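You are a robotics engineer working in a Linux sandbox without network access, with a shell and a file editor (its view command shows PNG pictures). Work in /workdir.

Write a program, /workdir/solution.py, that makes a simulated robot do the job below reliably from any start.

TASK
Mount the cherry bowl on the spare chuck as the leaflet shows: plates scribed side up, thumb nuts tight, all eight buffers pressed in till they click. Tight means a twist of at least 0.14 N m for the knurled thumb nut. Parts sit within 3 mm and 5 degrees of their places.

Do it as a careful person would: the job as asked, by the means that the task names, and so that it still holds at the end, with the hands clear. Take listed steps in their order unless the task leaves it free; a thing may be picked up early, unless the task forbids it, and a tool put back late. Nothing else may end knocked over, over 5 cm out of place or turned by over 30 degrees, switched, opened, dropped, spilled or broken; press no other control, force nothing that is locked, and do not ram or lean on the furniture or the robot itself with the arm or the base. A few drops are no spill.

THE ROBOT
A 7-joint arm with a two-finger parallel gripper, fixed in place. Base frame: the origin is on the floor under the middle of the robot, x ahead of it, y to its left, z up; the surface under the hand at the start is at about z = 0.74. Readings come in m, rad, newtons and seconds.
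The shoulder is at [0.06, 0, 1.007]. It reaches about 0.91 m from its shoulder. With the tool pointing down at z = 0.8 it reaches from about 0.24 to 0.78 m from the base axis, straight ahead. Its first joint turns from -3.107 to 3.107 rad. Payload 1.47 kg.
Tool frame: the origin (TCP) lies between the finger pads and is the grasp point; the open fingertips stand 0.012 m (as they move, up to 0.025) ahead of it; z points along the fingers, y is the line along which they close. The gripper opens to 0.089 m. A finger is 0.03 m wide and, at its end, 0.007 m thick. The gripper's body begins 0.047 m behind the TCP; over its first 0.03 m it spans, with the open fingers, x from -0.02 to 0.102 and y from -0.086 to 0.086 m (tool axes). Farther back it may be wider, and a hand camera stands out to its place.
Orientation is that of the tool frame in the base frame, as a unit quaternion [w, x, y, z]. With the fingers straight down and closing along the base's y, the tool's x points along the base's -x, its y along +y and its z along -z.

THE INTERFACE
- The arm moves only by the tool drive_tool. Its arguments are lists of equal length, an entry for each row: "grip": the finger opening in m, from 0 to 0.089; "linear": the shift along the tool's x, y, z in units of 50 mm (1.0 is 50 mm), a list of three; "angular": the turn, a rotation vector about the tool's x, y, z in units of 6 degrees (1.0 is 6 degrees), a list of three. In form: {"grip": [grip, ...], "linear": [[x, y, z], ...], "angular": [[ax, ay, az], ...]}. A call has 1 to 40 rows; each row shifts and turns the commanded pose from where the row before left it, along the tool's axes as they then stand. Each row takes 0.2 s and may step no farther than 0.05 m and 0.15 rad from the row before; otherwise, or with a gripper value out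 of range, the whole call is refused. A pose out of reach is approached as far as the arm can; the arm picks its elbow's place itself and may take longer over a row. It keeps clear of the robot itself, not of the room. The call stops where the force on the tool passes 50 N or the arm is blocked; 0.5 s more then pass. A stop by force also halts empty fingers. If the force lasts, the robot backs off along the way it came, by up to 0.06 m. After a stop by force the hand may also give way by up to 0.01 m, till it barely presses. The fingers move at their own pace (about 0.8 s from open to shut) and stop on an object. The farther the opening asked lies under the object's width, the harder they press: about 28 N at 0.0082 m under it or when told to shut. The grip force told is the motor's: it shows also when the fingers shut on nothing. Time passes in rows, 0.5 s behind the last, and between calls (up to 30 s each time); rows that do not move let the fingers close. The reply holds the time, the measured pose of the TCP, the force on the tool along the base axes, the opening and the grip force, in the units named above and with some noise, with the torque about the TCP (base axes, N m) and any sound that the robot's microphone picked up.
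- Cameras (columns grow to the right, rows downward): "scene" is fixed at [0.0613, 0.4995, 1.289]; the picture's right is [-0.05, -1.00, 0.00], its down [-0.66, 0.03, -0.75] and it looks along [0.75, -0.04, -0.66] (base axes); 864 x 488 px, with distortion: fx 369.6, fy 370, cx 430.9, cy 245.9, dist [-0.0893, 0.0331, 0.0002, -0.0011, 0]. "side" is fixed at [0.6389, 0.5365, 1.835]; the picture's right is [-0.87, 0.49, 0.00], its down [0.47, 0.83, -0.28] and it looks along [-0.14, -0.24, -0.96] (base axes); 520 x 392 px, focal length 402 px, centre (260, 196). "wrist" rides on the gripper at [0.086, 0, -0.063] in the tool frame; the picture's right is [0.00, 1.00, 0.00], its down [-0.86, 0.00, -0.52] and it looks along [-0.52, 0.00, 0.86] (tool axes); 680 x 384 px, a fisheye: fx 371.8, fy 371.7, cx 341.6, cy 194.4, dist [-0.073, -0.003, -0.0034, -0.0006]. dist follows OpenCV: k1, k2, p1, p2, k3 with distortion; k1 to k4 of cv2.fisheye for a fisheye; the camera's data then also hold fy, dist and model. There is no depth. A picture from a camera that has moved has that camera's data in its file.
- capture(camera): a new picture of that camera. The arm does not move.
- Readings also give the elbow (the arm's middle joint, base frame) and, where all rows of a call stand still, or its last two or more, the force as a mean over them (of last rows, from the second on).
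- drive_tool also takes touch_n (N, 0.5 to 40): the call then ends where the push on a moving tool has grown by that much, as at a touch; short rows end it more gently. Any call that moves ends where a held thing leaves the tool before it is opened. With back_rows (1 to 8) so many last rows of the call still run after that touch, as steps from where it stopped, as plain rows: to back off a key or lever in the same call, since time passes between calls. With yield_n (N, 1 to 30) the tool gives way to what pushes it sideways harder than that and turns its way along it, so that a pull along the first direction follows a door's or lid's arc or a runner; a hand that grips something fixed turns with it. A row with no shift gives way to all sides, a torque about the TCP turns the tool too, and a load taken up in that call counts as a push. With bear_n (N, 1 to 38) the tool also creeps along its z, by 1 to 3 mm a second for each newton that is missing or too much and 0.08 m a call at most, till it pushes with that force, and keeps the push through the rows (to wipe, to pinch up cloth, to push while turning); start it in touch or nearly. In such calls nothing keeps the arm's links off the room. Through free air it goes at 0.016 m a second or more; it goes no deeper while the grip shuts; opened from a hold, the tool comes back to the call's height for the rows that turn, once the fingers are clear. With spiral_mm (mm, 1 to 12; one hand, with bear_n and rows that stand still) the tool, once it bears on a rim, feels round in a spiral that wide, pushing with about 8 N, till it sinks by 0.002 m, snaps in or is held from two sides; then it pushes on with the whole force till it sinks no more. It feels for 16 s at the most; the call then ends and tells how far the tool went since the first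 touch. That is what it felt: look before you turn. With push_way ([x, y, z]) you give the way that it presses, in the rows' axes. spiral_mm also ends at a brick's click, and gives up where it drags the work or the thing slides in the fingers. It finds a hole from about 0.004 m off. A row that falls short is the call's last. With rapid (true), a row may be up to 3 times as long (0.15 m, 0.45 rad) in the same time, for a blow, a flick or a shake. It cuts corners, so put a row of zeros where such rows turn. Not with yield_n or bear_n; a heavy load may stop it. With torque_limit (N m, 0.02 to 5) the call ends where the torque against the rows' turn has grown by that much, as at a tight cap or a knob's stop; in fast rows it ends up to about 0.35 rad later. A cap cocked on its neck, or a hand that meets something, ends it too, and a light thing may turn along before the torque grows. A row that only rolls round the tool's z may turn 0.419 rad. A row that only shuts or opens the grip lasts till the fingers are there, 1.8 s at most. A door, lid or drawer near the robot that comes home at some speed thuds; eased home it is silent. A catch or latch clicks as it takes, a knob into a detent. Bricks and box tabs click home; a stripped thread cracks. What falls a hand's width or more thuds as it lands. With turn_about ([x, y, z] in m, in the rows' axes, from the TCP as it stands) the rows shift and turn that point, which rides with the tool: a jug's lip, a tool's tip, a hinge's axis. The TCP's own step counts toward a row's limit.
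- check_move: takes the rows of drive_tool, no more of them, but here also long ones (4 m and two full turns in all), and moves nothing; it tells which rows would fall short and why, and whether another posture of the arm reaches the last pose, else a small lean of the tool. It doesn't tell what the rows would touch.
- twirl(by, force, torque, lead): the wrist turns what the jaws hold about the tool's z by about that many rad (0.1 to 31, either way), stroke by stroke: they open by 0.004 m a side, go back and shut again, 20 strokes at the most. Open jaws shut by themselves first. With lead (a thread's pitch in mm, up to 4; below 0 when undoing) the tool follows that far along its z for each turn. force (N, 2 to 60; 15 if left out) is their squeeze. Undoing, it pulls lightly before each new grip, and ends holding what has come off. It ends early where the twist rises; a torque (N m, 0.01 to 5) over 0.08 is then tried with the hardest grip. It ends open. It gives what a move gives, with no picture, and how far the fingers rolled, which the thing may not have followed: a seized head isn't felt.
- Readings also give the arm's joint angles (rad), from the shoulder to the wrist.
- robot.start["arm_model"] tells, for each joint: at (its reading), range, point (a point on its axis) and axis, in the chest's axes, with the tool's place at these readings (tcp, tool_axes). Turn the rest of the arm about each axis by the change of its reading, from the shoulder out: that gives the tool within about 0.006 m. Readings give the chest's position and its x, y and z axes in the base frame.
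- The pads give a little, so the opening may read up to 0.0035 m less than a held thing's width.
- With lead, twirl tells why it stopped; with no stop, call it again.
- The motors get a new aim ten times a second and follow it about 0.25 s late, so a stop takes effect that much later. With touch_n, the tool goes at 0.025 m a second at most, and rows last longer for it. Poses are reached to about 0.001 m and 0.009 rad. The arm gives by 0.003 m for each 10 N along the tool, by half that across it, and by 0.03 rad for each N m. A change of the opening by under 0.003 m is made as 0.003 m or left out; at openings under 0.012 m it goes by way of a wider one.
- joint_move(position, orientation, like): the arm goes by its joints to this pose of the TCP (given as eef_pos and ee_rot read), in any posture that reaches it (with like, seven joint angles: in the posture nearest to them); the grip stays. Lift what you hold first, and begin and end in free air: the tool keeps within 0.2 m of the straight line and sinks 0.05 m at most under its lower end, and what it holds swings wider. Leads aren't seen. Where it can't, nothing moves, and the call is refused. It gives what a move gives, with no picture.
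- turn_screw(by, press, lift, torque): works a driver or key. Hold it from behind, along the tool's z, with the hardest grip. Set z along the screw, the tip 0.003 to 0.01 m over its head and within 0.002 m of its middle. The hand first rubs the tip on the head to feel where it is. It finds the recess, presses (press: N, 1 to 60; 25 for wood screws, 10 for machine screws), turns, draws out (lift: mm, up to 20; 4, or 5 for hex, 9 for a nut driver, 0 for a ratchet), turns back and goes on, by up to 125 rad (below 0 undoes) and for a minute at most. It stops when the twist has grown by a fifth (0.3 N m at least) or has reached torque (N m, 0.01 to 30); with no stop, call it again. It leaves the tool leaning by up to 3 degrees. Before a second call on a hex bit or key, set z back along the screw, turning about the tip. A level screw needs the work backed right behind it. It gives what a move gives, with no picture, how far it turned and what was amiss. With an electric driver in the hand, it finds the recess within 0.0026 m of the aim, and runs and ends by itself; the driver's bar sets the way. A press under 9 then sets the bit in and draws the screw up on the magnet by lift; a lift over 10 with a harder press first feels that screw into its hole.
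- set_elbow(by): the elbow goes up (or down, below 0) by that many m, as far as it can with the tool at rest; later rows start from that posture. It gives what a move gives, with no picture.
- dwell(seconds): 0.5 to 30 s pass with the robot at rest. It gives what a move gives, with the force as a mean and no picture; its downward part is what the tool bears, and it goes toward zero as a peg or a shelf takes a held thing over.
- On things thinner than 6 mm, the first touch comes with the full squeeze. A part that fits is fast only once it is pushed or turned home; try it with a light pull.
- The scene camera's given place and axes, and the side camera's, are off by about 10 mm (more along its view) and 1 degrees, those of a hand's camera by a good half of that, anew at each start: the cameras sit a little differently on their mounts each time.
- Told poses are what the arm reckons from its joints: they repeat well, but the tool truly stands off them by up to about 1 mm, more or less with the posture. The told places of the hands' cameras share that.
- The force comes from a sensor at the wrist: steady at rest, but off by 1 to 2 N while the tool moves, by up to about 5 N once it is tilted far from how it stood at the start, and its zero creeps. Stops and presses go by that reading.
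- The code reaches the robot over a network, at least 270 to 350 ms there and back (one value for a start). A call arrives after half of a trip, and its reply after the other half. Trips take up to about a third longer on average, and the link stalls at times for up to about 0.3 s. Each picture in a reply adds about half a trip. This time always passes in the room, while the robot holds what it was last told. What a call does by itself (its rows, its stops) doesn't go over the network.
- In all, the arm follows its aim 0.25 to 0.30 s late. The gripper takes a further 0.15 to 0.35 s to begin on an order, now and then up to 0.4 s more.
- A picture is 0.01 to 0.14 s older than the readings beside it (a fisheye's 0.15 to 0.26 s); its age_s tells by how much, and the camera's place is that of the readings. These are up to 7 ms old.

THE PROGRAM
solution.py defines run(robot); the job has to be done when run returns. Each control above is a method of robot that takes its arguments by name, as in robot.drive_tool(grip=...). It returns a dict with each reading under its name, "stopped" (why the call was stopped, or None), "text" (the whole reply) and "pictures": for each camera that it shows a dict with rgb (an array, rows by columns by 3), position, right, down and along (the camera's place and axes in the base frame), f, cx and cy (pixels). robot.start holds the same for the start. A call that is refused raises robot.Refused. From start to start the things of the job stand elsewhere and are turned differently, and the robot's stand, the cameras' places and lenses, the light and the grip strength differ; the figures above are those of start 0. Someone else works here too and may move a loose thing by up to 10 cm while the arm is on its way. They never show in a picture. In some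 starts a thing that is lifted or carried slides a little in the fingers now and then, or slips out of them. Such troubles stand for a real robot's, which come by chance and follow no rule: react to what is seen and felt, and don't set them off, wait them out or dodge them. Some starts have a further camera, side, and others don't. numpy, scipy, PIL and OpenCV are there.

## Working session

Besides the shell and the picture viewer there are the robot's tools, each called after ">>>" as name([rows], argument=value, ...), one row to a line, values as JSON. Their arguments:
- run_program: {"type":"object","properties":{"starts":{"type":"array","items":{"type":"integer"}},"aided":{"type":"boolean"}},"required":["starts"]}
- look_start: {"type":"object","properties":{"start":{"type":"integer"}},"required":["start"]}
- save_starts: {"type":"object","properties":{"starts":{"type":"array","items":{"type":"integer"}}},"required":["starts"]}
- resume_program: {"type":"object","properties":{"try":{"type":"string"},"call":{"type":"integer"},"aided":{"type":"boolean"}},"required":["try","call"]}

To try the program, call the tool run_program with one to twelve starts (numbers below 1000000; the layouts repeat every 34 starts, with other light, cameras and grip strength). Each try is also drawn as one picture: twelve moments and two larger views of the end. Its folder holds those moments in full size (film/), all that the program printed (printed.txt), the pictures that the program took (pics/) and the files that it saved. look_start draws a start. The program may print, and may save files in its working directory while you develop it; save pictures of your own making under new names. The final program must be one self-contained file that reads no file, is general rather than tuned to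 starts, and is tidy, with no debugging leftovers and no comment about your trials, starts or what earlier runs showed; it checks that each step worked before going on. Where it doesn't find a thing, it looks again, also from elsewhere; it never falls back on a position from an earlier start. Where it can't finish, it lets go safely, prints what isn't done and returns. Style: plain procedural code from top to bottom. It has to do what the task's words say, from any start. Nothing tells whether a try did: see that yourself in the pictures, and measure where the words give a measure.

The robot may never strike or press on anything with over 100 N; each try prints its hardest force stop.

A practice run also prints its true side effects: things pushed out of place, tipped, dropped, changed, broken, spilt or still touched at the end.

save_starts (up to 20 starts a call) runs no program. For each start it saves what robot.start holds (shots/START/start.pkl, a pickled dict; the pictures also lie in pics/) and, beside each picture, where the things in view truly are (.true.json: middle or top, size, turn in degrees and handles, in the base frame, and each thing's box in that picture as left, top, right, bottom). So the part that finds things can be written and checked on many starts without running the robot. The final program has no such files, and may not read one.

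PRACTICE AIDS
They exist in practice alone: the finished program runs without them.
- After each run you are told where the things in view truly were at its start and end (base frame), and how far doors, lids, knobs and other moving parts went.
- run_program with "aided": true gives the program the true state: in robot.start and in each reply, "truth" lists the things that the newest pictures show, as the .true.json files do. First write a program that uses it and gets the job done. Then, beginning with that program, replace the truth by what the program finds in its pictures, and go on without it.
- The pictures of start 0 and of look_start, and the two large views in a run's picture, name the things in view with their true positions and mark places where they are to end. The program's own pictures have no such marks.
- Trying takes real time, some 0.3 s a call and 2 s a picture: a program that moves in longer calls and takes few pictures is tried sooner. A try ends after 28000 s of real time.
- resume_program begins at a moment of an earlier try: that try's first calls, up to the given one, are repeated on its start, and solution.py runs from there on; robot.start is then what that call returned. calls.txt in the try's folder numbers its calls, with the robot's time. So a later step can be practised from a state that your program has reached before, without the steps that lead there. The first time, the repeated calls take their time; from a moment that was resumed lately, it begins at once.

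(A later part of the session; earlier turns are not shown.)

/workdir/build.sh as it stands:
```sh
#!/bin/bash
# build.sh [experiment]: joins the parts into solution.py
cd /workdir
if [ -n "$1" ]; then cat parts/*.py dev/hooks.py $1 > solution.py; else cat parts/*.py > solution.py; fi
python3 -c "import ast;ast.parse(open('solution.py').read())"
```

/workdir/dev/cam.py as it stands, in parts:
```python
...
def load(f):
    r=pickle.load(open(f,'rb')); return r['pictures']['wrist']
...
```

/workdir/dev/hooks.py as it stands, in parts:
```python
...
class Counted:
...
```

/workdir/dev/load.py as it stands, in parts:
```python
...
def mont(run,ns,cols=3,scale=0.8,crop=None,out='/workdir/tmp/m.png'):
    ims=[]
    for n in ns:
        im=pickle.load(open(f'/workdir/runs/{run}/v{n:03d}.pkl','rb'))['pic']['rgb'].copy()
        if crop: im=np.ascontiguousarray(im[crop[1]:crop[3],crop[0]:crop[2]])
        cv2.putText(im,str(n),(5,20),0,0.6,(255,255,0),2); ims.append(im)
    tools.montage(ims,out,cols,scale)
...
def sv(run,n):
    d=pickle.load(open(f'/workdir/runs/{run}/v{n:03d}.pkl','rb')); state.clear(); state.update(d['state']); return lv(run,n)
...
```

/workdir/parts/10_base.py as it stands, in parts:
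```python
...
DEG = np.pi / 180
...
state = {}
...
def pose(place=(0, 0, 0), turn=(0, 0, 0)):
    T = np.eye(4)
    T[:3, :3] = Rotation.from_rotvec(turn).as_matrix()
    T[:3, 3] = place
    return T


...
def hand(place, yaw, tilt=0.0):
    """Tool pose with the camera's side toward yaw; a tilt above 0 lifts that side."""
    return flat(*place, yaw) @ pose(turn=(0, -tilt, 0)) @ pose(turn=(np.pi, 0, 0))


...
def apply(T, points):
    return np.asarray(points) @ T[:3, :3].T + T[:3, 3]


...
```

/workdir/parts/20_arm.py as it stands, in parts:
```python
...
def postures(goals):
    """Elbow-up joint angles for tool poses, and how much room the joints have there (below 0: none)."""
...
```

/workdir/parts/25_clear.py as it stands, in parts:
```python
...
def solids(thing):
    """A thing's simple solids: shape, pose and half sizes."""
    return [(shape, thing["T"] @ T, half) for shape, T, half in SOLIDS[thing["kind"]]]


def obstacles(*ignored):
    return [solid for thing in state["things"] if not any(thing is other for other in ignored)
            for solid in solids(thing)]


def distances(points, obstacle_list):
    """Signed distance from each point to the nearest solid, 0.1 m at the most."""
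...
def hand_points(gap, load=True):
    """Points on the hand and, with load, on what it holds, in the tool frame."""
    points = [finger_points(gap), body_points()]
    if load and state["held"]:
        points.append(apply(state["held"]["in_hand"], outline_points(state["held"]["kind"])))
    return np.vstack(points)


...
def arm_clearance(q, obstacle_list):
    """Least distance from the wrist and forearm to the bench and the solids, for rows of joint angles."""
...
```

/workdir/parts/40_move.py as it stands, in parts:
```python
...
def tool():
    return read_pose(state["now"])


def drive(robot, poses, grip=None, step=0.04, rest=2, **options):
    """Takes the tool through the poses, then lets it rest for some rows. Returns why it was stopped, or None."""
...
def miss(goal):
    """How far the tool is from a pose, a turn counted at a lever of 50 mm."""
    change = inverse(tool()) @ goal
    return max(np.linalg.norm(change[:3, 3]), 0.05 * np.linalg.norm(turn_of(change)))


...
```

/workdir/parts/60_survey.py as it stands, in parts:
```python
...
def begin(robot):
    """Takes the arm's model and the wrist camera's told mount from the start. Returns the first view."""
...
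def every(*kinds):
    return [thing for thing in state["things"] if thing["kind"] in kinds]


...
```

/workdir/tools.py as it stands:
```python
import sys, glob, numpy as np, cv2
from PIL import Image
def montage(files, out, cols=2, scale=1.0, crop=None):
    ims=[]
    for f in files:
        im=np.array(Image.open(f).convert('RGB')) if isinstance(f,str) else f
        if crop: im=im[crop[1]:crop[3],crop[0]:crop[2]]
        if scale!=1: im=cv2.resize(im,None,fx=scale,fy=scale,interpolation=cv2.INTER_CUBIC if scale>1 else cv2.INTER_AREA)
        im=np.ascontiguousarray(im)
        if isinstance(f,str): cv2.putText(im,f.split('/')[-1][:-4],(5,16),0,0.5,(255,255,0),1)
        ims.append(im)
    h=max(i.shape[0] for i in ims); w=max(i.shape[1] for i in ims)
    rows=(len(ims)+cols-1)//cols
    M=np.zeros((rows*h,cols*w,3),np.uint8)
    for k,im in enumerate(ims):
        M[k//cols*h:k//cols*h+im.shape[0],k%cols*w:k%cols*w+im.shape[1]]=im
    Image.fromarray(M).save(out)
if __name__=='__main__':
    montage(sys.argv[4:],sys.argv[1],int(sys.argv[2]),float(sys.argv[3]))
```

```bash
cd /workdir && cat parts/70_grasp.py parts/80_handle.py parts/90_job.py dev/hooks.py dev/full.py dev/load.py
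```

```text
# ---------------------------------------------------------------- choosing a grasp

def seat_pose(kind, k):
    """Where the k-th part of a kind belongs."""
    chuck = every("chuck")[0]["T"]
    if kind == "plate":
        return chuck @ flat(0, 0, 0, k * np.pi / 2)
    if kind == "nut":
        return seat_pose("plate", k) @ pose(plate_holes()[0])
    if kind == "buffer":
        return seat_pose("plate", k // 2) @ pose(plate_holes()[2 + k % 2])
    return chuck @ pose((0, 0, PLATE_THICK if kind == "bowl" else -0.006 - SPIGOT_LENGTH))


def free_seats(kind):
    return [k for k in range(COUNTS[kind]) if all(thing["seat"] != k for thing in every(kind))]


def pinch(place, yaw, tilt, width):
    """Tool pose at which the fingers, shut to width, reach down to place: by the middle of their ends
    when upright, by their lower corners when tilted."""
    T = hand((0, 0, 0), yaw, tilt)
    tip = apply(T, (-0.015 * np.clip(tilt / (30 * DEG), -1, 1), 0, tip_reach(width)))
    tip[2] = apply(T, (-0.015 * np.sign(tilt), 0, tip_reach(width)))[2]
    return moved(T, place - tip)


def pinches(thing, final):
    """Ways to pinch a thing where it lies: place, yaw, tilt, width, the twist that the pads will give it, and a
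    cost. The final ones allow it to be put on its seat; the others do for moving it."""
    kind, T = thing["kind"], thing["T"]
    tilts = np.array([0] if final else [0, -20, 15, 30, 45, 55]) * DEG
    if kind == "plate":
        return [(apply(T, 0.0538 * way(off) + 0.0015 * UP), yaw_of(T) + off + side, tilt, 0.0604, 0, 3 * abs(off) + abs(tilt))
                for off in np.array([0] if final else [0, -12, 12]) * DEG for side in (-np.pi / 2, np.pi / 2)
                for tilt in tilts]
    if kind == "buffer":
        to_pin, low = np.arctan2(-T[1, 2], -T[0, 2]), -0.0075 * UP
        if final:
            return [(apply(T, (0, 0, along)) + low, to_pin, tilt * DEG, 0.018, 0, cost)
                    for tilt, along, cost in ((58, 0.0135, 0), (52, 0.0155, 0.1), (45, 0.018, 0.3))]
        across = [(apply(T, (0, 0, along)) + low, to_pin + side + twist, tilt, 0.018, twist,
                   abs(tilt) + 50 * abs(along - 0.01) + 3 * abs(twist))
                  for along, twist in ((0.01, 0), (0.002, 0), (0.018, 0), (0.01, 0.35), (0.01, -0.35))
                  for side in (0, np.pi) for tilt in tilts]
        return across + [(apply(T, (0, 0, 0.0065)) + low + aside * way(to_pin + side), to_pin + side, tilt, 0.031, 0,
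                          0.6 + abs(tilt) + 50 * abs(aside))
                         for side in (-np.pi / 2, np.pi / 2) for tilt in tilts for aside in (0, -0.01, 0.01)
                         if tilt == 0 or aside == 0]
    width, low = {"nut": (0.022, 0.003), "plug": (0.028, 0.05), "bowl": (0.044, 0.0485)}[kind]
    return [(T[:3, 3] + low * UP, yaw, tilt, width, 0, abs(tilt)) for yaw in np.arange(0, 360, 15) * DEG for tilt in tilts]


def grasps(thing, final, solid_list):
    """The grasps that are in reach and clear, best first."""
    ways, found = pinches(thing, final), []
    for width, twisted in {(one[3], one[4] != 0) for one in ways}:
        for spare, extra in ((0.014, 0), (0.007, 0.8)):
            opening = width + spare + 0.008 * twisted
            options = [{"tool": pinch(*one[:4]), "width": width, "opening": opening, "twist": one[4], "cost": one[5] + extra}
                       for one in ways if (one[3], one[4] != 0) == (width, twisted)]
            paths = [[moved(option["tool"], rise * UP) for rise in (0, 0.018, 0.04)] for option in options]
            for option, cost in zip(options, rate(paths, hand_points(opening, False), 0.001, solid_list)):
                if cost < np.inf:
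                    found.append({**option, "cost": option["cost"] + cost})
    return sorted(found, key=lambda option: option["cost"])


def seating(thing, in_hand, opening):
    """The best free seat for a thing held like this: its number and the thing's pose there; None if there is none."""
    kind = thing["kind"]
    spins = [0] if kind == "plate" else np.arange(0, 360, 15) * DEG
    options = [(k, seat_pose(kind, k) @ flat(0, 0, 0, spin)) for k in free_seats(kind) for spin in spins]
    paths = [[moved(T @ inverse(in_hand), rise * UP) for rise in (0.0005, 0.03)] for _, T in options]
    costs = rate(paths, hand_points(opening, False), 0.0003, obstacles(thing))
    return options[costs.argmin()] if costs.min() < np.inf else None


def final_grasp(thing):
    """A grasp with which a thing can go straight to a seat, or None."""
    for grasp in grasps(thing, True, obstacles(thing))[:4]:
        if seating(thing, inverse(grasp["tool"]) @ thing["T"], grasp["opening"]):
            return grasp
    return None


def resting_place(thing, in_hand, opening):
    """A pose on a free part of the bench, near by, where a thing held like this can be put and taken up well."""
    others, chuck = obstacles(thing), every("chuck")[0]["T"][:3, 3]
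    middle, size = middle_of(thing), {"plate": 0.06, "bowl": 0.064}.get(thing["kind"], 0.015)
    spots = apply(state["bench"], grid(np.arange(-0.18, 0.17, 0.03), np.arange(-0.39, 0.43, 0.03), [0.005]))
    reach = np.linalg.norm((spots - state["model"]["point"][0])[:, :2], axis=1)
    room = distances(spots, others) - size
    good = (room > 0.02) & (reach > 0.3) & (reach < 0.66) & (np.linalg.norm((spots - chuck)[:, :2], axis=1) > 0.135 + size)
    costs = 3 * np.linalg.norm(spots - middle, axis=1) + 4 * np.abs(reach - 0.5) - 15 * np.minimum(room, 0.06)
    order = [k for k in np.argsort(costs) if good[k]]
    for batch in (order[:8], order[8:40:2], order[40::4]):
        options = [(costs[k], flat(*spots[k, :2], 0, yaw) @ moved(thing["T"], -middle * [1, 1, 0]))
                   for k in batch for yaw in np.arange(0, 360, 20) * DEG]
        if not options:
            continue
        paths = [[T @ inverse(in_hand)] for _, T in options]
        totals = [cost for cost, _ in options] + rate(paths, hand_points(opening, False), 0.004, others)
        for k in np.argsort(totals)[:(totals < np.inf).sum()][:60]:
            there = {**thing, "T": options[k][1]}
            for grasp in grasps(there, True, others)[:2]:
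                if grasp["cost"] < 1 and seating(thing, inverse(grasp["tool"]) @ there["T"], grasp["opening"]):
                    return there["T"]
    return None


# ---------------------------------------------------------------- taking and putting

def push_down(robot, force, rows=8, **options):
    """Bears straight down with a force for a moment."""
    return drive(robot, [], rest=rows, bear_n=force, push_way=(-tool()[2, :3]).tolist(), **options)


def above(goal):
    return tool()[2, 3] - goal[2, 3]


def rise(robot, height, grip=None):
    drive(robot, [moved(tool(), height * UP)], grip)


def check_grip(robot):
    """Looks at the held thing, and corrects its pose in the hand."""
    thing, view = state["held"], snap(robot)
    T = tool() @ thing["in_hand"]
    if thing["kind"] == "plate":
        found, score = fit_part(view, "plate", T, (0.003, 0.001, 0.002, 0.01, 0.04, 0.06), (12, 6, 3, 2), tool())
    else:
        found, score = fit_part(view, thing["kind"], T, (0.003, 0.001, 0, 0, 0, 0), (12, 6, 3, 2), tool())
    LOG("grip", thing["kind"], (inverse(tool()) @ found - thing["in_hand"])[:3, 3] * 1000, turn_of(inverse(T) @ found) / DEG, score)
    if score > 0.35:
        thing["in_hand"] = inverse(tool()) @ found


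def pick(robot, thing, grasp):
    """Takes a thing up, after a last look at it from right above."""
    travel(robot, moved(grasp["tool"], 0.035 * UP), grasp["opening"])
    found, score = fit_resting(snap(robot), thing["kind"], thing["T"], (8, 4, 2))
    shift = apart(middle_of({**thing, "T": found}), middle_of(thing))
    LOG("hover", thing["kind"], shift * 1000, score)
    if score < 0.3 or shift > 4 * MM:
        raise Setback("the %s is not where it was" % thing["kind"])
    goal, thing["T"] = found @ inverse(thing["T"]) @ grasp["tool"], found
    if drive(robot, [goal], touch_n=4) and above(goal) > 2 * MM:
        raise Setback("the fingers met something on their way down")
    drive(robot, [], 0, rest=1)
    drive(robot, [], rest=2)
    if abs(state["now"]["finger_gap"] - grasp["width"]) > 0.004:
        drive(robot, [], grasp["opening"], rest=1)
        raise Setback("the fingers did not shut on the %s" % thing["kind"])
    middle = middle_of(thing)
    thing["T"] = moved(flat(0, 0, 0, grasp["twist"]) @ moved(found, -middle), middle)
    thing.update(in_hand=inverse(tool()) @ thing["T"], grasp=grasp)
    thing["in_hand"][1, 3] = (inverse(goal) @ thing["T"])[1, 3]
    state["held"] = thing
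    rise(robot, 0.035)
    check_grip(robot)


def release(robot, T, seat=None):
    """Opens the fingers and draws the hand up, leaving the held thing at T."""
    thing, state["held"] = state["held"], None
    thing.update(T=T, seat=seat, range=np.inf)
    drive(robot, [], thing["grasp"]["opening"], rest=1)
    rise(robot, 0.045)


def set_down(robot):
    """Puts the held thing on a free part of the bench."""
    thing = state["held"]
    T = resting_place(thing, inverse(thing["grasp"]["tool"]) @ thing["T"], thing["grasp"]["opening"])
    if T is None:
        T = thing["T"]
    goal = T @ inverse(thing["T"]) @ thing["grasp"]["tool"]
    travel(robot, moved(goal, 0.018 * UP))
    drive(robot, [moved(goal, -0.002 * UP)], step=0.003, touch_n=2)
    release(robot, T)


def drag(robot, thing):
    """Slides a thing that cannot be pinched to where there is more room, under the shut fingertips."""
    kind, middle = thing["kind"], middle_of(thing)
    top = {"plate": PLATE_THICK, "nut": 0.014, "buffer": 0.018}.get(kind)
    if top is None:
        return False
    others, points, outline = obstacles(thing), hand_points(0), outline_points(kind)
    options = []
    for heading in np.arange(0, 360, 20) * DEG:
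        step = 0.02 * way(heading)
        room = clearance([moved(thing["T"], k * step) for k in range(4)], outline, others)
        nearer = np.cos(heading - bearing(middle))
        if room[1:].min() > min(room[0], 0.003) and on_bench(middle + 7 * step):
            place = middle * [1, 1, 0] + (BENCH + top) * UP + (0.015 if kind == "plate" else 0) * way(heading)
            rolls = abs(np.cross(way(heading), thing["T"][:3, 2])[2])
            options += [(nearer * (apart(middle, state["model"]["point"][0]) - 0.5) * 8 - 30 * min(room[3], 0.05) + tilt + rolls,
                         pinch(place, yaw, tilt, 0), 3 * step)
                        for tilt in np.array([0, 20, 35, 50]) * DEG for yaw in np.arange(0, 360, 30) * DEG]
    if not options:
        return False
    costs = [cost for cost, _, _ in options] + rate([[T, moved(T, 0.03 * UP), moved(T, shift)] for _, T, shift in options],
                                                    points, 0.001, others)
    if costs.min() == np.inf:
        return False
    _, start, shift = options[costs.argmin()]
    travel(robot, moved(start, 0.025 * UP), 0)
    if not drive(robot, [moved(start, -0.003 * UP)], step=0.003, touch_n=2) or above(start) > 0.004:
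        raise Setback("the fingertips did not find the %s" % kind)
    push_down(robot, 5, 4)
    drive(robot, [moved(tool(), shift)], step=0.004, bear_n=5, push_way=(-tool()[2, :3]).tolist())
    rise(robot, 0.04)
    thing["T"] = moved(thing["T"], shift)
    return True


def move_aside(robot, thing):
    """Brings a thing to where it can be taken as it must be. Returns False if there is no way to."""
    options = grasps(thing, False, obstacles(thing))
    if not options:
        return drag(robot, thing)
    pick(robot, thing, options[min(thing["troubles"] // 2, len(options) - 1)])
    set_down(robot)
    return True


# ---------------------------------------------------------------- seating the parts

def insert(robot, T, start, depth):
    """Lowers the held thing toward its pose T, from a start height, till it is no more than depth above it.
    Returns the tool's pose at which it would be home."""
    thing = state["held"]
    travel(robot, moved(T @ inverse(thing["in_hand"]), start * UP))
    for _ in range(3):
        check_grip(robot)
        goal = T @ inverse(thing["in_hand"])
        drive(robot, [moved(goal, (start - 0.004) * UP)], rest=3)
        drive(robot, [moved(goal, -0.003 * UP)], step=0.003, touch_n=4)
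        LOG("touch", (tool() - goal)[:3, 3] * 1000)
        push_down(robot, 5, yield_n=1.5)
        LOG("bear", (tool() - goal)[:3, 3] * 1000)
        if above(goal) > depth:
            push_down(robot, 8, 5, spiral_mm=4)
            LOG("spiral", (tool() - goal)[:3, 3] * 1000)
        if above(goal) <= depth:
            return goal
        rise(robot, start - above(goal) + 0.002)
    raise Setback("the %s would not go in" % thing["kind"])


def look_seated(robot, kind, T, spread):
    """How far, by a picture, the part is from the pose T; infinite if it is not seen there."""
    found, score = fit_part(snap(robot), kind, T, spread, (8, 4, 2))
    LOG("seated", kind, (found - T)[:3, 3] * 1000, turn_of(inverse(T) @ found) / DEG, score)
    return np.linalg.norm((found - T)[:3, 3]) if score > 0.3 else np.inf


def seat_plate(robot, k, T):
    insert(robot, T, 0.032, 0.0025)
    release(robot, T, k)
    look_seated(robot, "plate", T, (0.001, 0.001, 0.002, 0.02, 0.02, 0.02))


def seat_nut(robot, k, T):
    thing = state["held"]
    goal = insert(robot, T, 0.02, 0.0074)
    state["held"] = None
    thing.update(T=T, seat=k)
    for _ in range(4):
        state["now"] = robot.twirl(by=24, force=15, torque=0.22, lead=1.0)
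        if state["now"]["stopped"]:
            break
    LOG("nut", (tool() - goal)[:3, 3] * 1000)
    rise(robot, 0.04, thing["grasp"]["opening"])
    look_seated(robot, "nut", T, (0.0005, 0.0005, 0.004, 0, 0, 0))


def seat_buffer(robot, k, T):
    goal = insert(robot, T, 0.02, 0.004)
    for force in (18, 28, 38):
        push_down(robot, force, 8, yield_n=3)
        LOG("press", force, (tool() - goal)[:3, 3] * 1000)
        if "snap" in state["now"]["text"]:
            break
    push_down(robot, 1, 4, yield_n=1)
    release(robot, T, k)
    look_seated(robot, "buffer", T, (0.0003, 0.0003, 0.004, 0, 0, 0))


def seat_plug(robot, k, T):
    goal = insert(robot, T, 0.03, 0.003)
    push_down(robot, 15, yield_n=2)
    LOG("press", (tool() - goal)[:3, 3] * 1000)
    push_down(robot, 1, 4, yield_n=1)
    release(robot, T, k)
    look_seated(robot, "plug", T, (0.001, 0.001, 0.004, 0, 0, 0))


def seat_bowl(robot, k, T):
    goal = insert(robot, T, 0.06, 0.003)
    push_down(robot, 15, yield_n=2)
    LOG("press", (tool() - goal)[:3, 3] * 1000)
    push_down(robot, 1, 4, yield_n=1)
    release(robot, T, k)
    look_seated(robot, "bowl", T, (0.002, 0.002, 0.004, 0, 0, 0))


# ---------------------------------------------------------------- the job

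def recover(robot):
    """After a setback: the hand goes up, and what it still holds is put down on the bench."""
    thing = state["held"]
    if thing and state["now"]["finger_gap"] < thing["grasp"]["width"] - 0.007:
        state["held"] = None
        forget(thing)
        spot = tool()[:3, 3] * [1, 1, 0] + BENCH * UP
        rise(robot, 0.03)
        view = look_at(robot, spot, 0.3)
        if view:
            note(view)
    else:
        rise(robot, 0.04)
        if thing:
            set_down(robot)


def keep_trying(robot, step, tries):
    """Repeats a step till it returns True, recovering from setbacks. Returns whether it came to that."""
    upset = False
    for _ in range(tries):
        try:
            if upset:
                recover(robot)
            upset = False
            CHECK(step.__name__)
            if step():
                return True
        except Setback as setback:
            LOG("SETBACK", setback)
            upset = True
    return False


def clear_round_chuck(robot):
    """Moves one of the parts away that the plates would shut in. Returns True when there are none left."""
    chuck = every("chuck")[0]["T"][:3, 3]
    limits = {"nut": 0.125, "buffer": 0.13, "plug": 0.14, "bowl": 0.16, "plate": 0.135}
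    near = [thing for thing in loose(*COUNTS) if apart(middle_of(thing), chuck) < limits[thing["kind"]]
            and thing["troubles"] < 4]
    if not near:
        return True
    thing = min(near, key=lambda one: (one["troubles"], not grasps(one, False, obstacles(one))))
    thing["troubles"] += 1
    if inspect(robot, thing):
        move_aside(robot, thing)
    return False


def mount_next(robot, kind, seat):
    """Takes one step toward having all parts of a kind seated. Returns True when they are."""
    if not free_seats(kind):
        return True
    if not loose(kind):
        state["searches"] = state.get("searches", 0) + 1
        survey(robot, 1.2 * (state["searches"] % 3 - 1))
        return False
    chuck = every("chuck")[0]["T"][:3, 3]
    thing = min(loose(kind), key=lambda one: (one["troubles"] // 2, not grasps(one, True, obstacles(one)),
                                              not grasps(one, False, obstacles(one)), apart(middle_of(one), chuck)))
    if not inspect(robot, thing):
        return False
    thing["troubles"] += 1
    grasp = final_grasp(thing)
    LOG("PART", kind, middle_of(thing), "direct" if grasp else "aside")
    if grasp is None:
        if not move_aside(robot, thing):
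            LOG("NO WAY")
        return False
    pick(robot, thing, grasp)
    place = seating(thing, thing["in_hand"], grasp["opening"])
    if place is None:
        raise Setback("the %s lies badly in the fingers" % kind)
    seat(robot, *place)
    return False


def assemble(robot):
    if not any(thing["seat"] is not None for thing in state["things"]):
        keep_trying(robot, lambda: clear_round_chuck(robot), 12)
    for kind, seat in (("plate", seat_plate), ("nut", seat_nut), ("buffer", seat_buffer), ("plug", seat_plug),
                       ("bowl", seat_bowl)):
        if not keep_trying(robot, lambda: mount_next(robot, kind, seat), 8 + 4 * COUNTS[kind]):
            raise Failed("%d of the %ss could not be seated" % (len(free_seats(kind)), kind))
    rise(robot, 0.06, OPEN)


def get_to_know(robot):
    view = find_chuck(robot, begin(robot))
    find_leaflet(robot)
    calibrate([view] + look_round_chuck(robot))
    find_rack(robot, survey(robot))

import pickle as _pk, time as _time, traceback as _tb, os as _os
_log = {"n": 0, "calls": 0}
_snap0, _drive0 = snap, drive
class Counted:
    def __init__(self, robot):
        self._r = robot; self.start = robot.start; self.Refused = robot.Refused
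    def __getattr__(self, name):
        f = getattr(self._r, name)
        def call(**k):
            _log["calls"] += 1
            r = f(**k)
            if name not in ("capture",):
                extra = [l[:200] for l in r["text"].split("\n") if not l.startswith(("time", "eef", "ee_", "contact", "moment", "finger_gap", "gripper", "joint", "elbow", "chest", "mean force"))]
                o = {a: (np.round(b, 3).tolist() if not isinstance(b, bool) else b) for a, b in k.items() if a not in ("grip", "linear", "angular")}
                LOG("  ", name[:5], len(k.get("grip", [])), o or "", r.get("eef_pos"), "F", r.get("contact_force"), "M", r.get("moment"), "gap", r.get("finger_gap"), r.get("gripper_force"), "q", np.round(r.get("joint angles", 0), 1).tolist(), extra or "")
            return r
        return call
def snap(robot):
    r = robot.capture(camera="wrist"); w = r["pictures"]["wrist"]
    _log["n"] += 1
    _pk.dump(dict(pic=w, tool=tool(), gap=state["now"]["finger_gap"], truth=r.get("truth"), mount=state["mount"], state=_plain()), open("v%03d.pkl" % _log["n"], "wb"))
    LOG("snap", _log["n"])
    return make_view(w, tool(), state["now"]["finger_gap"])
def _plain():
    s = dict(state); s["now"] = {k: v for k, v in state["now"].items() if k != "pictures"}
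    return s
def LOG(*a):
    with open("log.txt", "a") as f:
        print("%.0f #%d" % (state["now"]["time"], _log["calls"]), *[np.round(x, 4).tolist() if isinstance(x, (np.ndarray, float, np.floating)) else x for x in a], file=f)
def CHECK(name=""):
    _pk.dump(dict(state=_plain(), log=dict(_log)), open("c%04d.pkl" % _log["calls"], "wb")); LOG("CHECKPOINT", name)
def RESUME(robot, path):
    d = _pk.load(open(path, "rb")); state.update(d["state"]); _log.update(d["log"])
    if "eef_pos" in robot.start: state["now"] = robot.start
def run(robot):
    robot = Counted(robot)
    t0 = _time.time()
    try:
        if robot.start["time"] > 0:
            RESUME(robot, open("/workdir/dev/resume.txt").read().strip())
        else:
            get_to_know(robot)
            LOG("counts", {k: len(every(k)) for k in COUNTS})
        assemble(robot)
        print("done %.0f" % (_time.time() - t0))
    except Exception:
        print(_tb.format_exc()[-400:]); LOG(_tb.format_exc())
import pickle, glob, json, numpy as np, sys
sys.path.insert(0,'/workdir')
import tools
np.set_printoptions(precision=4,suppress=True,linewidth=200)
exec(''.join(open(f).read() for f in sorted(glob.glob('/workdir/parts/*.py'))))
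def told_camera(w):
    C=np.eye(4); C[:3,:3]=Rotation.from_matrix(np.array([w['right'],w['down'],w['along']]).T).as_matrix(); C[:3,3]=w['position']; return C
def read_pose(r):
    q=r['ee_rot']; return pose(r['eef_pos'],Rotation.from_quat(list(q[1:])+[q[0]]).as_rotvec())
def init(i):
    s=pickle.load(open(f'/workdir/shots/{i%34}/start.pkl','rb'))
    state.clear()
    state['model']={k:np.array(v,float) for k,v in s['arm_model'].items()}; state['model']['chest']=np.array(s['chest position'])
    state['mount']=inverse(read_pose(s))@told_camera(s['pictures']['wrist'])
    state['now']=s; state['things']=[]; state['held']=None; state['grip']=OPEN
    return s
def truth(i):
    T={}
    for c in ('scene','wrist','side'):
        for t in json.load(open(f'/workdir/shots/{i%34}/pics/000_{c}.true.json'))['things']:
            T[(t['name'],tuple(t['centre']))]=t
    return list(T.values())
def lv(run,n,keep=False):
    d=pickle.load(open(f'/workdir/runs/{run}/v{n:03d}.pkl','rb'))
    if not keep: state['mount']=d['mount']
    v=make_view(d['pic'],d['tool'],d['gap']); v['d']=d; return v
def mont(run,ns,cols=3,scale=0.8,crop=None,out='/workdir/tmp/m.png'):
    ims=[]
    for n in ns:
        im=pickle.load(open(f'/workdir/runs/{run}/v{n:03d}.pkl','rb'))['pic']['rgb'].copy()
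        if crop: im=np.ascontiguousarray(im[crop[1]:crop[3],crop[0]:crop[2]])
        cv2.putText(im,str(n),(5,20),0,0.6,(255,255,0),2); ims.append(im)
    tools.montage(ims,out,cols,scale)
def true_T(t):
    k=t['name'].split()[-1]; c=t['centre']; y=t['yaw']*DEG
    if k=='plate': return flat(c[0],c[1],BENCH,y)@pose((-0.0522,0,0))
    if k=='buffer': return lying(np.array(c)+0.0045*way(y),y)
    return flat(c[0],c[1],BENCH,0)
def ck(run,n=-1):
    d=pickle.load(open(sorted(glob.glob(f'/workdir/runs/{run}/c*.pkl'))[n],'rb')); state.clear(); state.update(d['state'])
def sv(run,n):
    d=pickle.load(open(f'/workdir/runs/{run}/v{n:03d}.pkl','rb')); state.clear(); state.update(d['state']); return lv(run,n)
def draw(v,P,s=3,col=(255,0,0),im=None):
    if im is None: im=cv2.resize(v['rgb'],None,fx=s,fy=s,interpolation=cv2.INTER_CUBIC)
    for u in project(v,np.asarray(P)): cv2.circle(im,(int((u[0]+0.5)*s*4),int((u[1]+0.5)*s*4)),4,col,-1,shift=2)
    return im
def around(v,im,P,half,s=3):
    u=(project(v,np.asarray(P))+0.5)*s
    return cv2.getRectSubPix(im,(2*half*s,2*half*s),(float(u[0]),float(u[1])))
```

View /workdir/start0/pics/000_scene.png

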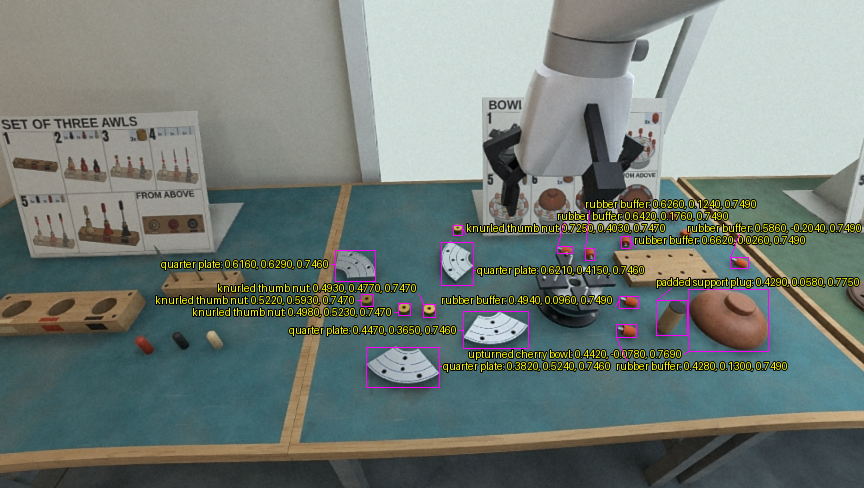

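```bash
cd /workdir && ls runs/014_start0 | grep -v '^[vc][0-9]' ; ls runs/014_start0/c*.pkl | xargs -n1 basename | tr '\n' ' '; W=200 ./L 014 | awk '{split($2,a,"#"); if (a[2]>=246 && a[2]<=282) print}'
```

```text
calls.txt
film
film.png
log.txt
pics
printed.txt
solution.py
c0034.pkl c0047.pkl c0060.pkl c0077.pkl c0095.pkl c0113.pkl c0126.pkl c0144.pkl c0163.pkl c0183.pkl c0196.pkl c0215.pkl c0229.pkl c0249.pkl c0253.pkl c0259.pkl c0281.pkl c0301.pkl c0321.pkl c0335.pkl c0356.pkl c0370.pkl c0392.pkl c0406.pkl c0427.pkl c0445.pkl c0459.pkl c0466.pkl c0472.pkl c0493.pkl c0500.pkl c0513.pkl c0526.pkl c0539.pkl c0545.pkl c0558.pkl c0565.pkl c0580.pkl c0593.pkl c0606.pkl c0612.pkl c0618.pkl c0631.pkl c0637.pkl c0650.pkl c0657.pkl c0663.pkl c0669.pkl c0675.pkl c0681.pkl c0687.pkl c0693.pkl c0699.pkl 1195 #246    twirl 0 {'by': 24, 'force': 15, 'torque': 0.22, 'lead': 1.0} [0.5449, 0.2124, 0.8476] F [0.2, 0.4, -0.2] gap 0.0324 0.1 ['fingers rolled: 15.708', 'strokes: 6']
1255 #247    twirl 0 {'by': 24, 'force': 15, 'torque': 0.22, 'lead': 1.0} [0.5448, 0.2125, 0.8474] F [0.2, 0.1, -0.2] gap 0.0324 0.0 ['fingers rolled: 1.902', 'strokes: 3', 'stopped: the twist at the 
1279 #247 nut [-0.6057, 0.3241, 0.7983]
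1279 #248    drive 3  [0.5446, 0.2125, 0.8877] F [0.2, 0.5, -0.1] gap 0.0356 0.1 
1281 #249 snap 71
1281 #249 seated nut [-0.2767, -0.1091, 0.1094] [0.0, -0.0, -0.0] 0.7955
1281 #249 CHECKPOINT <lambda>
1281 #249 CHECKPOINT <lambda>
1281 #250    drive 13  [0.6236, 0.1821, 0.8412] F [0.3, 0.3, -0.3] gap 0.0884 0.0 
1289 #251 snap 72
1289 #251 PART buffer [0.6397, 0.1715, 0.749] direct
1289 #252    drive 34  [0.6323, 0.1573, 0.8023] F [0.8, 0.2, 0.6] gap 0.0248 0.0 ['stops so far: 1, the hardest at 50 N', 'stopped in row 33: the force on the tool passed its limit at 50 N (the readin
1298 #252 SETBACK the arm did not get to its goal (stopped in row 33: the force on the tool passed its limit at 50 N (the readings are from after the stop)
1298 #253    drive 4  [0.632, 0.1571, 0.8425] F [0.5, 0.6, 0.0] gap 0.0248 0.0 ['stops so far: 1, the hardest at 50 N']
1299 #253 CHECKPOINT <lambda>
1299 #254    drive 33  [0.6593, 0.135, 0.8433] F [0.2, 0.2, -0.3] gap 0.0888 0.0 ['stops so far: 1, the hardest at 50 N']
1310 #255 snap 73
1310 #255 PART buffer [0.6402, 0.1716, 0.749] direct
1310 #256    drive 34  [0.6329, 0.1579, 0.8026] F [0.4, 0.1, -0.2] gap 0.0248 0.0 ['stops so far: 1, the hardest at 50 N']
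1320 #257 snap 74
1320 #257 hover buffer 0.6883 0.8125
1320 #258    drive 3 {'touch_n': 4} [0.6333, 0.1575, 0.8022] F [0.7, -0.3, -0.4] gap 0.0248 0.1 ['stops so far: 1, the hardest at 50 N', "stopped in row 1 TOUCH]
1322 #258 SETBACK the fingers met something on their way down
1322 #259    drive 4  [0.6324, 0.1578, 0.8424] F [0.6, 0.0, -0.1] gap 0.0248 0.0 ['stops so far: 1, the hardest at 50 N']
1324 #259 CHECKPOINT <lambda>
1324 #260    drive 25  [0.3714, 0.205, 0.8399] F [0.0, 0.5, -0.1] gap 0.0888 0.0 ['stops so far: 1, the hardest at 50 N']
1333 #261 snap 75
1333 #261 PART buffer [0.3536, 0.2117, 0.749] direct
1333 #262    drive 20  [0.3534, 0.1968, 0.8052] F [0.5, 0.0, 0.0] gap 0.0316 0.1 ['stops so far: 1, the hardest at 50 N']
1339 #263 snap 76
1339 #263 hover buffer 0.6439 0.8125
1339 #264    drive 3 {'touch_n': 4} [0.3538, 0.1976, 0.7696] F [0.6, 0.2, -0.3] gap 0.0316 0.1 ['stops so far: 1, the hardest at 50 N']
1343 #265    drive 1  [0.3537, 0.1976, 0.7696] F [0.4, 0.1, -0.4] gap 0.0176 27.7 ['stops so far: 1, the hardest at 50 N']
1344 #266    drive 2  [0.3537, 0.1976, 0.7696] F [0.7, 0.2, -0.1] gap 0.0176 27.6 ['stops so far: 1, the hardest at 50 N']
1346 #267    drive 3  [0.3541, 0.1973, 0.805] F [0.3, 0.4, -0.6] gap 0.0176 28.6 ['stops so far: 1, the hardest at 50 N']
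1347 #268 snap 77
1347 #268 grip buffer [-0.6389, 0.9385, 0.0] [-0.0, 0.0, 0.0] 0.5312
1347 #269    drive 33  [0.4722, 0.1236, 0.8617] F [0.3, 0.4, -0.3] gap 0.0176 28.0 ['stops so far: 1, the hardest at 50 N']
1356 #270 snap 78
1356 #270 grip buffer [-0.1782, -0.4639, -0.0] [-0.0, -0.0, -0.0] 0.2727
1356 #271    drive 4  [0.4725, 0.1234, 0.8582] F [0.4, 0.6, -0.3] gap 0.0176 28.2 ['stops so far: 1, the hardest at 50 N']
1358 #272    drive 9 {'touch_n': 4} [0.472, 0.1237, 0.8513] F [0.5, 0.1, -0.3] gap 0.0176 28.1 ['stops so far: 1, the hardest at 50 N', "stopped in row 5 TOUCH]
1360 #272 touch [-0.3211, 0.3225, 9.2872]
1360 #273    drive 8 {'bear_n': 5, 'push_way': [0.71, -0.002, 0.704], 'yield_n': 1.5} [0.4711, 0.1235, 0.8469] F [0.5, 0.1, -0.2] gap 0.0176 28.2 ['stops so far: 1, the hardest at 50 N']
1362 #273 bear [-1.2211, 0.1225, 4.8872]
1362 #274    drive 5 {'bear_n': 8, 'push_way': [0.709, 0.001, 0.706], 'spiral_mm': 4} [0.4694, 0.124, 0.8426] F [1.7, -3.5, 5.8] gap 0.0176 28.3 ['the tool went since the first touch: [-0.0019, 0.0005
1380 #274 spiral [-2.9211, 0.6225, 0.5872]
1380 #275    drive 8 {'bear_n': 18, 'push_way': [0.724, 0.019, 0.689], 'yield_n': 3} [0.4693, 0.1235, 0.8422] F [-0.8, -2.1, 18.5] gap 0.0176 27.6 ['stops so far: 1, the hardest at 50 N']
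1383 #275 press 18 [-3.0211, 0.1225, 0.1872]
1383 #276    drive 8 {'bear_n': 28, 'push_way': [0.735, 0.017, 0.678], 'yield_n': 3} [0.469, 0.1227, 0.8418] F [-0.8, -0.3, 26.4] gap 0.0176 27.8 ['stops so far: 1, the hardest at 50 N']
1385 #276 press 28 [-3.3211, -0.6775, -0.2128]
1385 #277    drive 8 {'bear_n': 38, 'push_way': [0.747, 0.026, 0.665], 'yield_n': 3} [0.4691, 0.1228, 0.8413] F [-1.3, 0.7, 37.7] gap 0.018 28.2 ['heard: snap', 'stops so far: 1, the hardest at 50 N']
1388 #277 press 38 [-3.2211, -0.5775, -0.7128]
1388 #278    drive 4 {'bear_n': 1, 'push_way': [0.743, 0.036, 0.668], 'yield_n': 1} [0.4691, 0.1232, 0.842] F [0.6, -2.1, 5.9] gap 0.0176 28.6 ['stops so far: 1, the hardest at 50 N']
1390 #279    drive 1  [0.4691, 0.1231, 0.8419] F [0.5, 0.2, -0.3] gap 0.0316 0.1 ['stops so far: 1, the hardest at 50 N']
1391 #280    drive 4  [0.4671, 0.1257, 0.8835] F [0.3, 0.1, -0.1] gap 0.0316 0.1 ['stops so far: 1, the hardest at 50 N']
1393 #281 snap 79
1393 #281 seated buffer [-0.1535, 0.4939, -0.5164] [-0.0, 0.0, -0.0] 0.8958
1393 #281 CHECKPOINT <lambda>
1393 #282    drive 30  [0.3495, 0.2612, 0.8445] F [0.3, 0.2, -0.5] gap 0.0884 0.1 ['stops so far: 1, the hardest at 50 N']
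```

```bash
cd /workdir && cat > tmp/a.py <<'E'
exec(open('/workdir/dev/load.py').read())
mont('014_start0',[73,74],2,1.0)
v=sv('014_start0',74)
T=v['tool']; print(T, np.degrees(np.arccos(-T[2,2])))
for t in state['things']:
    P=apply(T,hand_points(0.025,False))
    d=distances(P,solids(t))
    if d.min()<0.05: print(t['kind'],t['seat'],t['T'][:3,3],d.min(), hand_points(0.025,False)[d.argmin()])
q=np.array([state['now']['joint angles']]); print(q, arm_clearance(q,obstacles()))
print(every('chuck')[0]['T'][:3,3], every('leaflet')[0]['T'][:3,3])
E
python3 tmp/a.py; ls runs/014_start0/film
```

```text
[[ 0.2456  0.8839  0.3979  0.6329]
 [ 0.4698 -0.4676  0.7488  0.1579]
 [ 0.848   0.0031 -0.5301  0.8026]
 [ 0.      0.      0.      1.    ]] 57.99075331312517
chuck None [0.5051 0.2124 0.806 ] 0.03671748640745872 [ 0.     -0.0525 -0.0279]
buffer None [0.6203 0.1248 0.749 ] 0.0357475151279295 [-0.016   0.0265  0.0011]
buffer None [0.6454 0.1813 0.749 ] 0.020454357942659686 [-0.016  -0.0125  0.0251]
plate 0 [0.5051 0.2124 0.806 ] 0.0027662543021730324 [ 0.     -0.0525 -0.0279]
plate 3 [0.5051 0.2124 0.806 ] 0.0074323964701642755 [-0.016  -0.0525 -0.0279]
nut 0 [0.5451 0.2124 0.818 ] 0.044274233460976795 [ 0.016  -0.0525 -0.0279]
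rack None [ 0.5798 -0.0231  0.74  ] 0.03848057528695649 [-0.056  0.    -0.078]
[[-0.475  0.644  0.607  2.023  1.48   0.538 -2.464]] [0.035]
[0.5051 0.2124 0.806 ] [0.7001 0.1283 0.74  ]
00_0s.png
01_64s.png
02_116s.png
03_197s.png
04_286s.png
05_531s.png
06_834s.png
07_1347s.png
08_1587s.png
09_1957s.png
10_2298s.png
11_2728s.png
```

View /workdir/tmp/m.png

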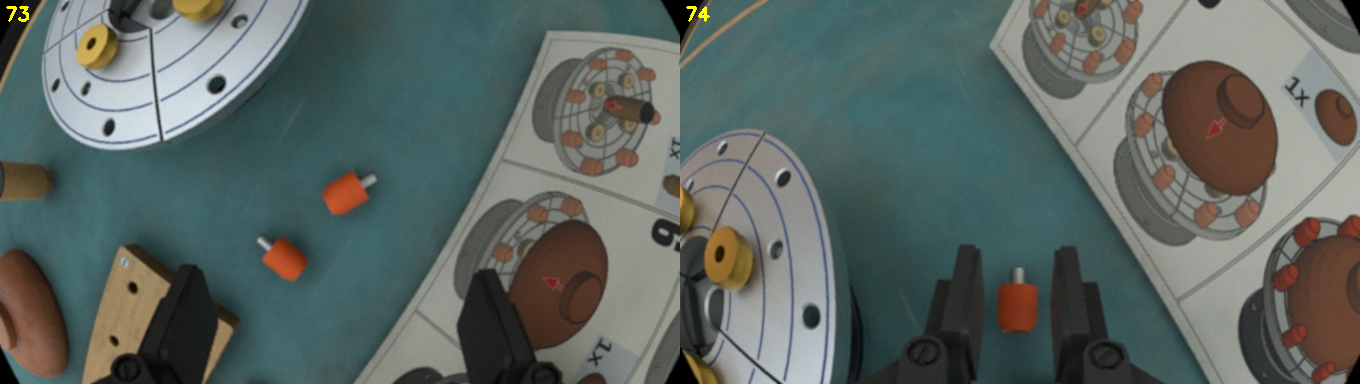

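```bash
cd /workdir && cat > dev/e6.py <<'E'
def run(robot):
    robot = Counted(robot)
    begin(robot)
    cam = robot.start["pictures"]["scene"]
    p = np.array(cam["position"]) + 0.27 * np.array(cam["along"]) + 0.07 * np.array(cam["down"])
    T = hand(p, 0.0, -35 * DEG)
    print(postures([T]))
    R0 = hand(tool()[:3, 3], np.pi)
    drive(robot, [hand(tool()[:3, 3], -np.pi / 2), hand(tool()[:3, 3], 0), T], rest=3)
    print(state["now"]["stopped"], miss(T))
    for g in (0.089, 0.06, 0.03, 0.0):
        drive(robot, [], g, rest=1)
        drive(robot, [], rest=3)
        r = robot.capture(camera="scene")
        _pk.dump(dict(pic=r["pictures"]["scene"], tool=tool(), gap=state["now"]["finger_gap"]), open("s%02d.pkl" % (g * 1000), "wb"))
    drive(robot, [T @ pose(turn=(0, 0, -np.pi / 2))], 0.03, rest=4)
    r = robot.capture(camera="scene")
    _pk.dump(dict(pic=r["pictures"]["scene"], tool=tool(), gap=state["now"]["finger_gap"]), open("s99.pkl", "wb"))
E
./build.sh dev/e6.py
```

```text
(no output)
```

>>> run_program(starts=[0])

```text
start 0: the program ran to its end; ended at 27 s after 15 calls; force stops 0; side effects: none; picture: runs/015_start0/film.png
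truly, at the start (base frame, m): quarter plate middle [0.447, 0.365, 0.746], turned -171.0 degrees; quarter plate middle [0.621, 0.415, 0.746], turned 91.0 degrees; quarter plate middle [0.382, 0.524, 0.746], turned 170.0 degrees; quarter plate middle [0.616, 0.629, 0.746], turned -44.0 degrees; padded support plug middle [0.429, 0.058, 0.775], turned 59.0 degrees; upturned cherry bowl middle [0.442, -0.078, 0.769], turned -168.0 degrees; knurled thumb nut middle [0.493, 0.477, 0.747], turned 128.0 degrees; knurled thumb nut middle [0.725, 0.403, 0.747], turned 126.0 degrees; knurled thumb nut middle [0.498, 0.523, 0.747], turned 138.0 degrees; knurled thumb nut middle [0.522, 0.593, 0.747], turned -39.0 degrees; rubber buffer middle [0.494, 0.096, 0.749], turned -119.0 degrees; rubber buffer middle [0.642, 0.176, 0.749], turned -118.0 degrees; rubber buffer middle [0.626, 0.124, 0.749], turned -9.0 degrees; rubber buffer middle [0.662, 0.026, 0.749], turned -27.0 degrees; rubber buffer middle [0.428, 0.13, 0.749], turned -111.0 degrees; rubber buffer middle [0.586, -0.204, 0.749], turned -140.0 degrees
truly, at the end (base frame, m): quarter plate middle [0.447, 0.365, 0.746], turned -171.0 degrees; quarter plate middle [0.621, 0.415, 0.746], turned 91.0 degrees; quarter plate middle [0.382, 0.524, 0.746], turned 170.0 degrees; quarter plate middle [0.616, 0.629, 0.746], turned -44.0 degrees; padded support plug middle [0.429, 0.058, 0.775], turned 59.0 degrees; upturned cherry bowl middle [0.442, -0.078, 0.769], turned -168.0 degrees; knurled thumb nut middle [0.493, 0.477, 0.747], turned 128.0 degrees; knurled thumb nut middle [0.725, 0.403, 0.747], turned 126.0 degrees; knurled thumb nut middle [0.498, 0.523, 0.747], turned 138.0 degrees; knurled thumb nut middle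 [0.522, 0.593, 0.747], turned -39.0 degrees; rubber buffer middle [0.494, 0.096, 0.749], turned -119.0 degrees; rubber buffer middle [0.642, 0.176, 0.749], turned -118.0 degrees; rubber buffer middle [0.626, 0.124, 0.749], turned -9.0 degrees; rubber buffer middle [0.662, 0.026, 0.749], turned -27.0 degrees; rubber buffer middle [0.428, 0.13, 0.749], turned -111.0 degrees; rubber buffer middle [0.586, -0.204, 0.749], turned -140.0 degrees
(array([[ 1.01715078,  0.3603814 , -0.00287397,  1.3758798 ,  0.51737409,
         1.73552803,  1.01400976]]), array([0.72873222]))
None 0.25153989310047814
```

```bash
cd /workdir && ./L 015 | head -5; cat > tmp/a.py <<'E'
exec(open('/workdir/dev/load.py').read())
ims=[pickle.load(open(f'runs/015_start0/s{n:02d}.pkl','rb'))['pic']['rgb'] for n in (89,0)]
tools.montage(ims,'tmp/m.png',2,0.6)
E
python3 tmp/a.py
```

```text
0 #1    drive 34  [0.4141, 0.3367, 1.0411] F [-0.2, -0.2, -0.1] gap 0.0888 0.0 ['out of reach, approached as far as the arm can: row 13 (row 13: joint 7 at its end (1 is at the shoulder); short by 0.0 m and 0.14 rad)']
5 #2    drive 1  [0.4147, 0.3367, 1.0413] F [0.0, -0.1, 0.1] gap 0.0888 0.1 
6 #3    drive 3  [0.4147, 0.3367, 1.0412] F [-0.2, 0.0, 0.2] gap 0.0888 0.0 
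8 #5    drive 1  [0.4147, 0.3367, 1.0412] F [-0.2, -0.1, 0.2] gap 0.06 0.1 
10 #6    drive 3  [0.4147, 0.3367, 1.0412] F [0.2, 0.0, 0.2] gap 0.06 0.0 
```

View /workdir/tmp/m.png

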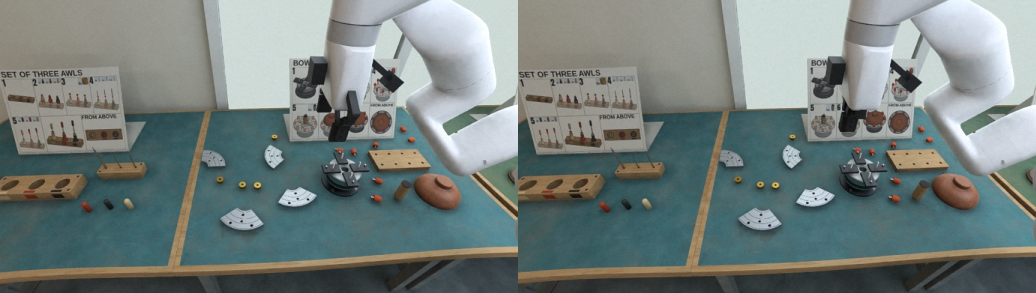

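```bash
cd /workdir && sed -i 's/hand(tool()\[:3, 3\], -np.pi \/ 2)/hand(tool()[:3, 3], np.pi \/ 2)/; s/pose(turn=(0, 0, -np.pi \/ 2))/pose(turn=(0, 0, -np.pi \/ 2))/; /print(postures/d' dev/e6.py && ./build.sh dev/e6.py
```

```text
(no output)
```

>>> run_program(starts=[0])

```text
start 0: the program ran to its end; ended at 27 s after 15 calls; force stops 0; side effects: none; picture: runs/016_start0/film.png
truly, at the start (base frame, m): quarter plate middle [0.447, 0.365, 0.746], turned -171.0 degrees; quarter plate middle [0.621, 0.415, 0.746], turned 91.0 degrees; quarter plate middle [0.382, 0.524, 0.746], turned 170.0 degrees; quarter plate middle [0.616, 0.629, 0.746], turned -44.0 degrees; padded support plug middle [0.429, 0.058, 0.775], turned 59.0 degrees; upturned cherry bowl middle [0.442, -0.078, 0.769], turned -168.0 degrees; knurled thumb nut middle [0.493, 0.477, 0.747], turned 128.0 degrees; knurled thumb nut middle [0.725, 0.403, 0.747], turned 126.0 degrees; knurled thumb nut middle [0.498, 0.523, 0.747], turned 138.0 degrees; knurled thumb nut middle [0.522, 0.593, 0.747], turned -39.0 degrees; rubber buffer middle [0.494, 0.096, 0.749], turned -119.0 degrees; rubber buffer middle [0.642, 0.176, 0.749], turned -118.0 degrees; rubber buffer middle [0.626, 0.124, 0.749], turned -9.0 degrees; rubber buffer middle [0.662, 0.026, 0.749], turned -27.0 degrees; rubber buffer middle [0.428, 0.13, 0.749], turned -111.0 degrees; rubber buffer middle [0.586, -0.204, 0.749], turned -140.0 degrees
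truly, at the end (base frame, m): quarter plate middle [0.447, 0.365, 0.746], turned -171.0 degrees; quarter plate middle [0.621, 0.415, 0.746], turned 91.0 degrees; quarter plate middle [0.382, 0.524, 0.746], turned 170.0 degrees; quarter plate middle [0.616, 0.629, 0.746], turned -44.0 degrees; padded support plug middle [0.429, 0.058, 0.775], turned 59.0 degrees; upturned cherry bowl middle [0.442, -0.078, 0.769], turned -168.0 degrees; knurled thumb nut middle [0.493, 0.477, 0.747], turned 128.0 degrees; knurled thumb nut middle [0.725, 0.403, 0.747], turned 126.0 degrees; knurled thumb nut middle [0.498, 0.523, 0.747], turned 138.0 degrees; knurled thumb nut middle [0.522, 0.593, 0.747], turned -39.0 degrees; rubber buffer middle [0.494, 0.096, 0.749], turned -119.0 degrees; rubber buffer middle [0.642, 0.176, 0.749], turned -118.0 degrees; rubber buffer middle [0.626, 0.124, 0.749], turned -9.0 degrees; rubber buffer middle [0.662, 0.026, 0.749], turned -27.0 degrees; rubber buffer middle [0.428, 0.13, 0.749], turned -111.0 degrees; rubber buffer middle [0.586, -0.204, 0.749], turned -140.0 degrees
None 0.00027860545579741687
```

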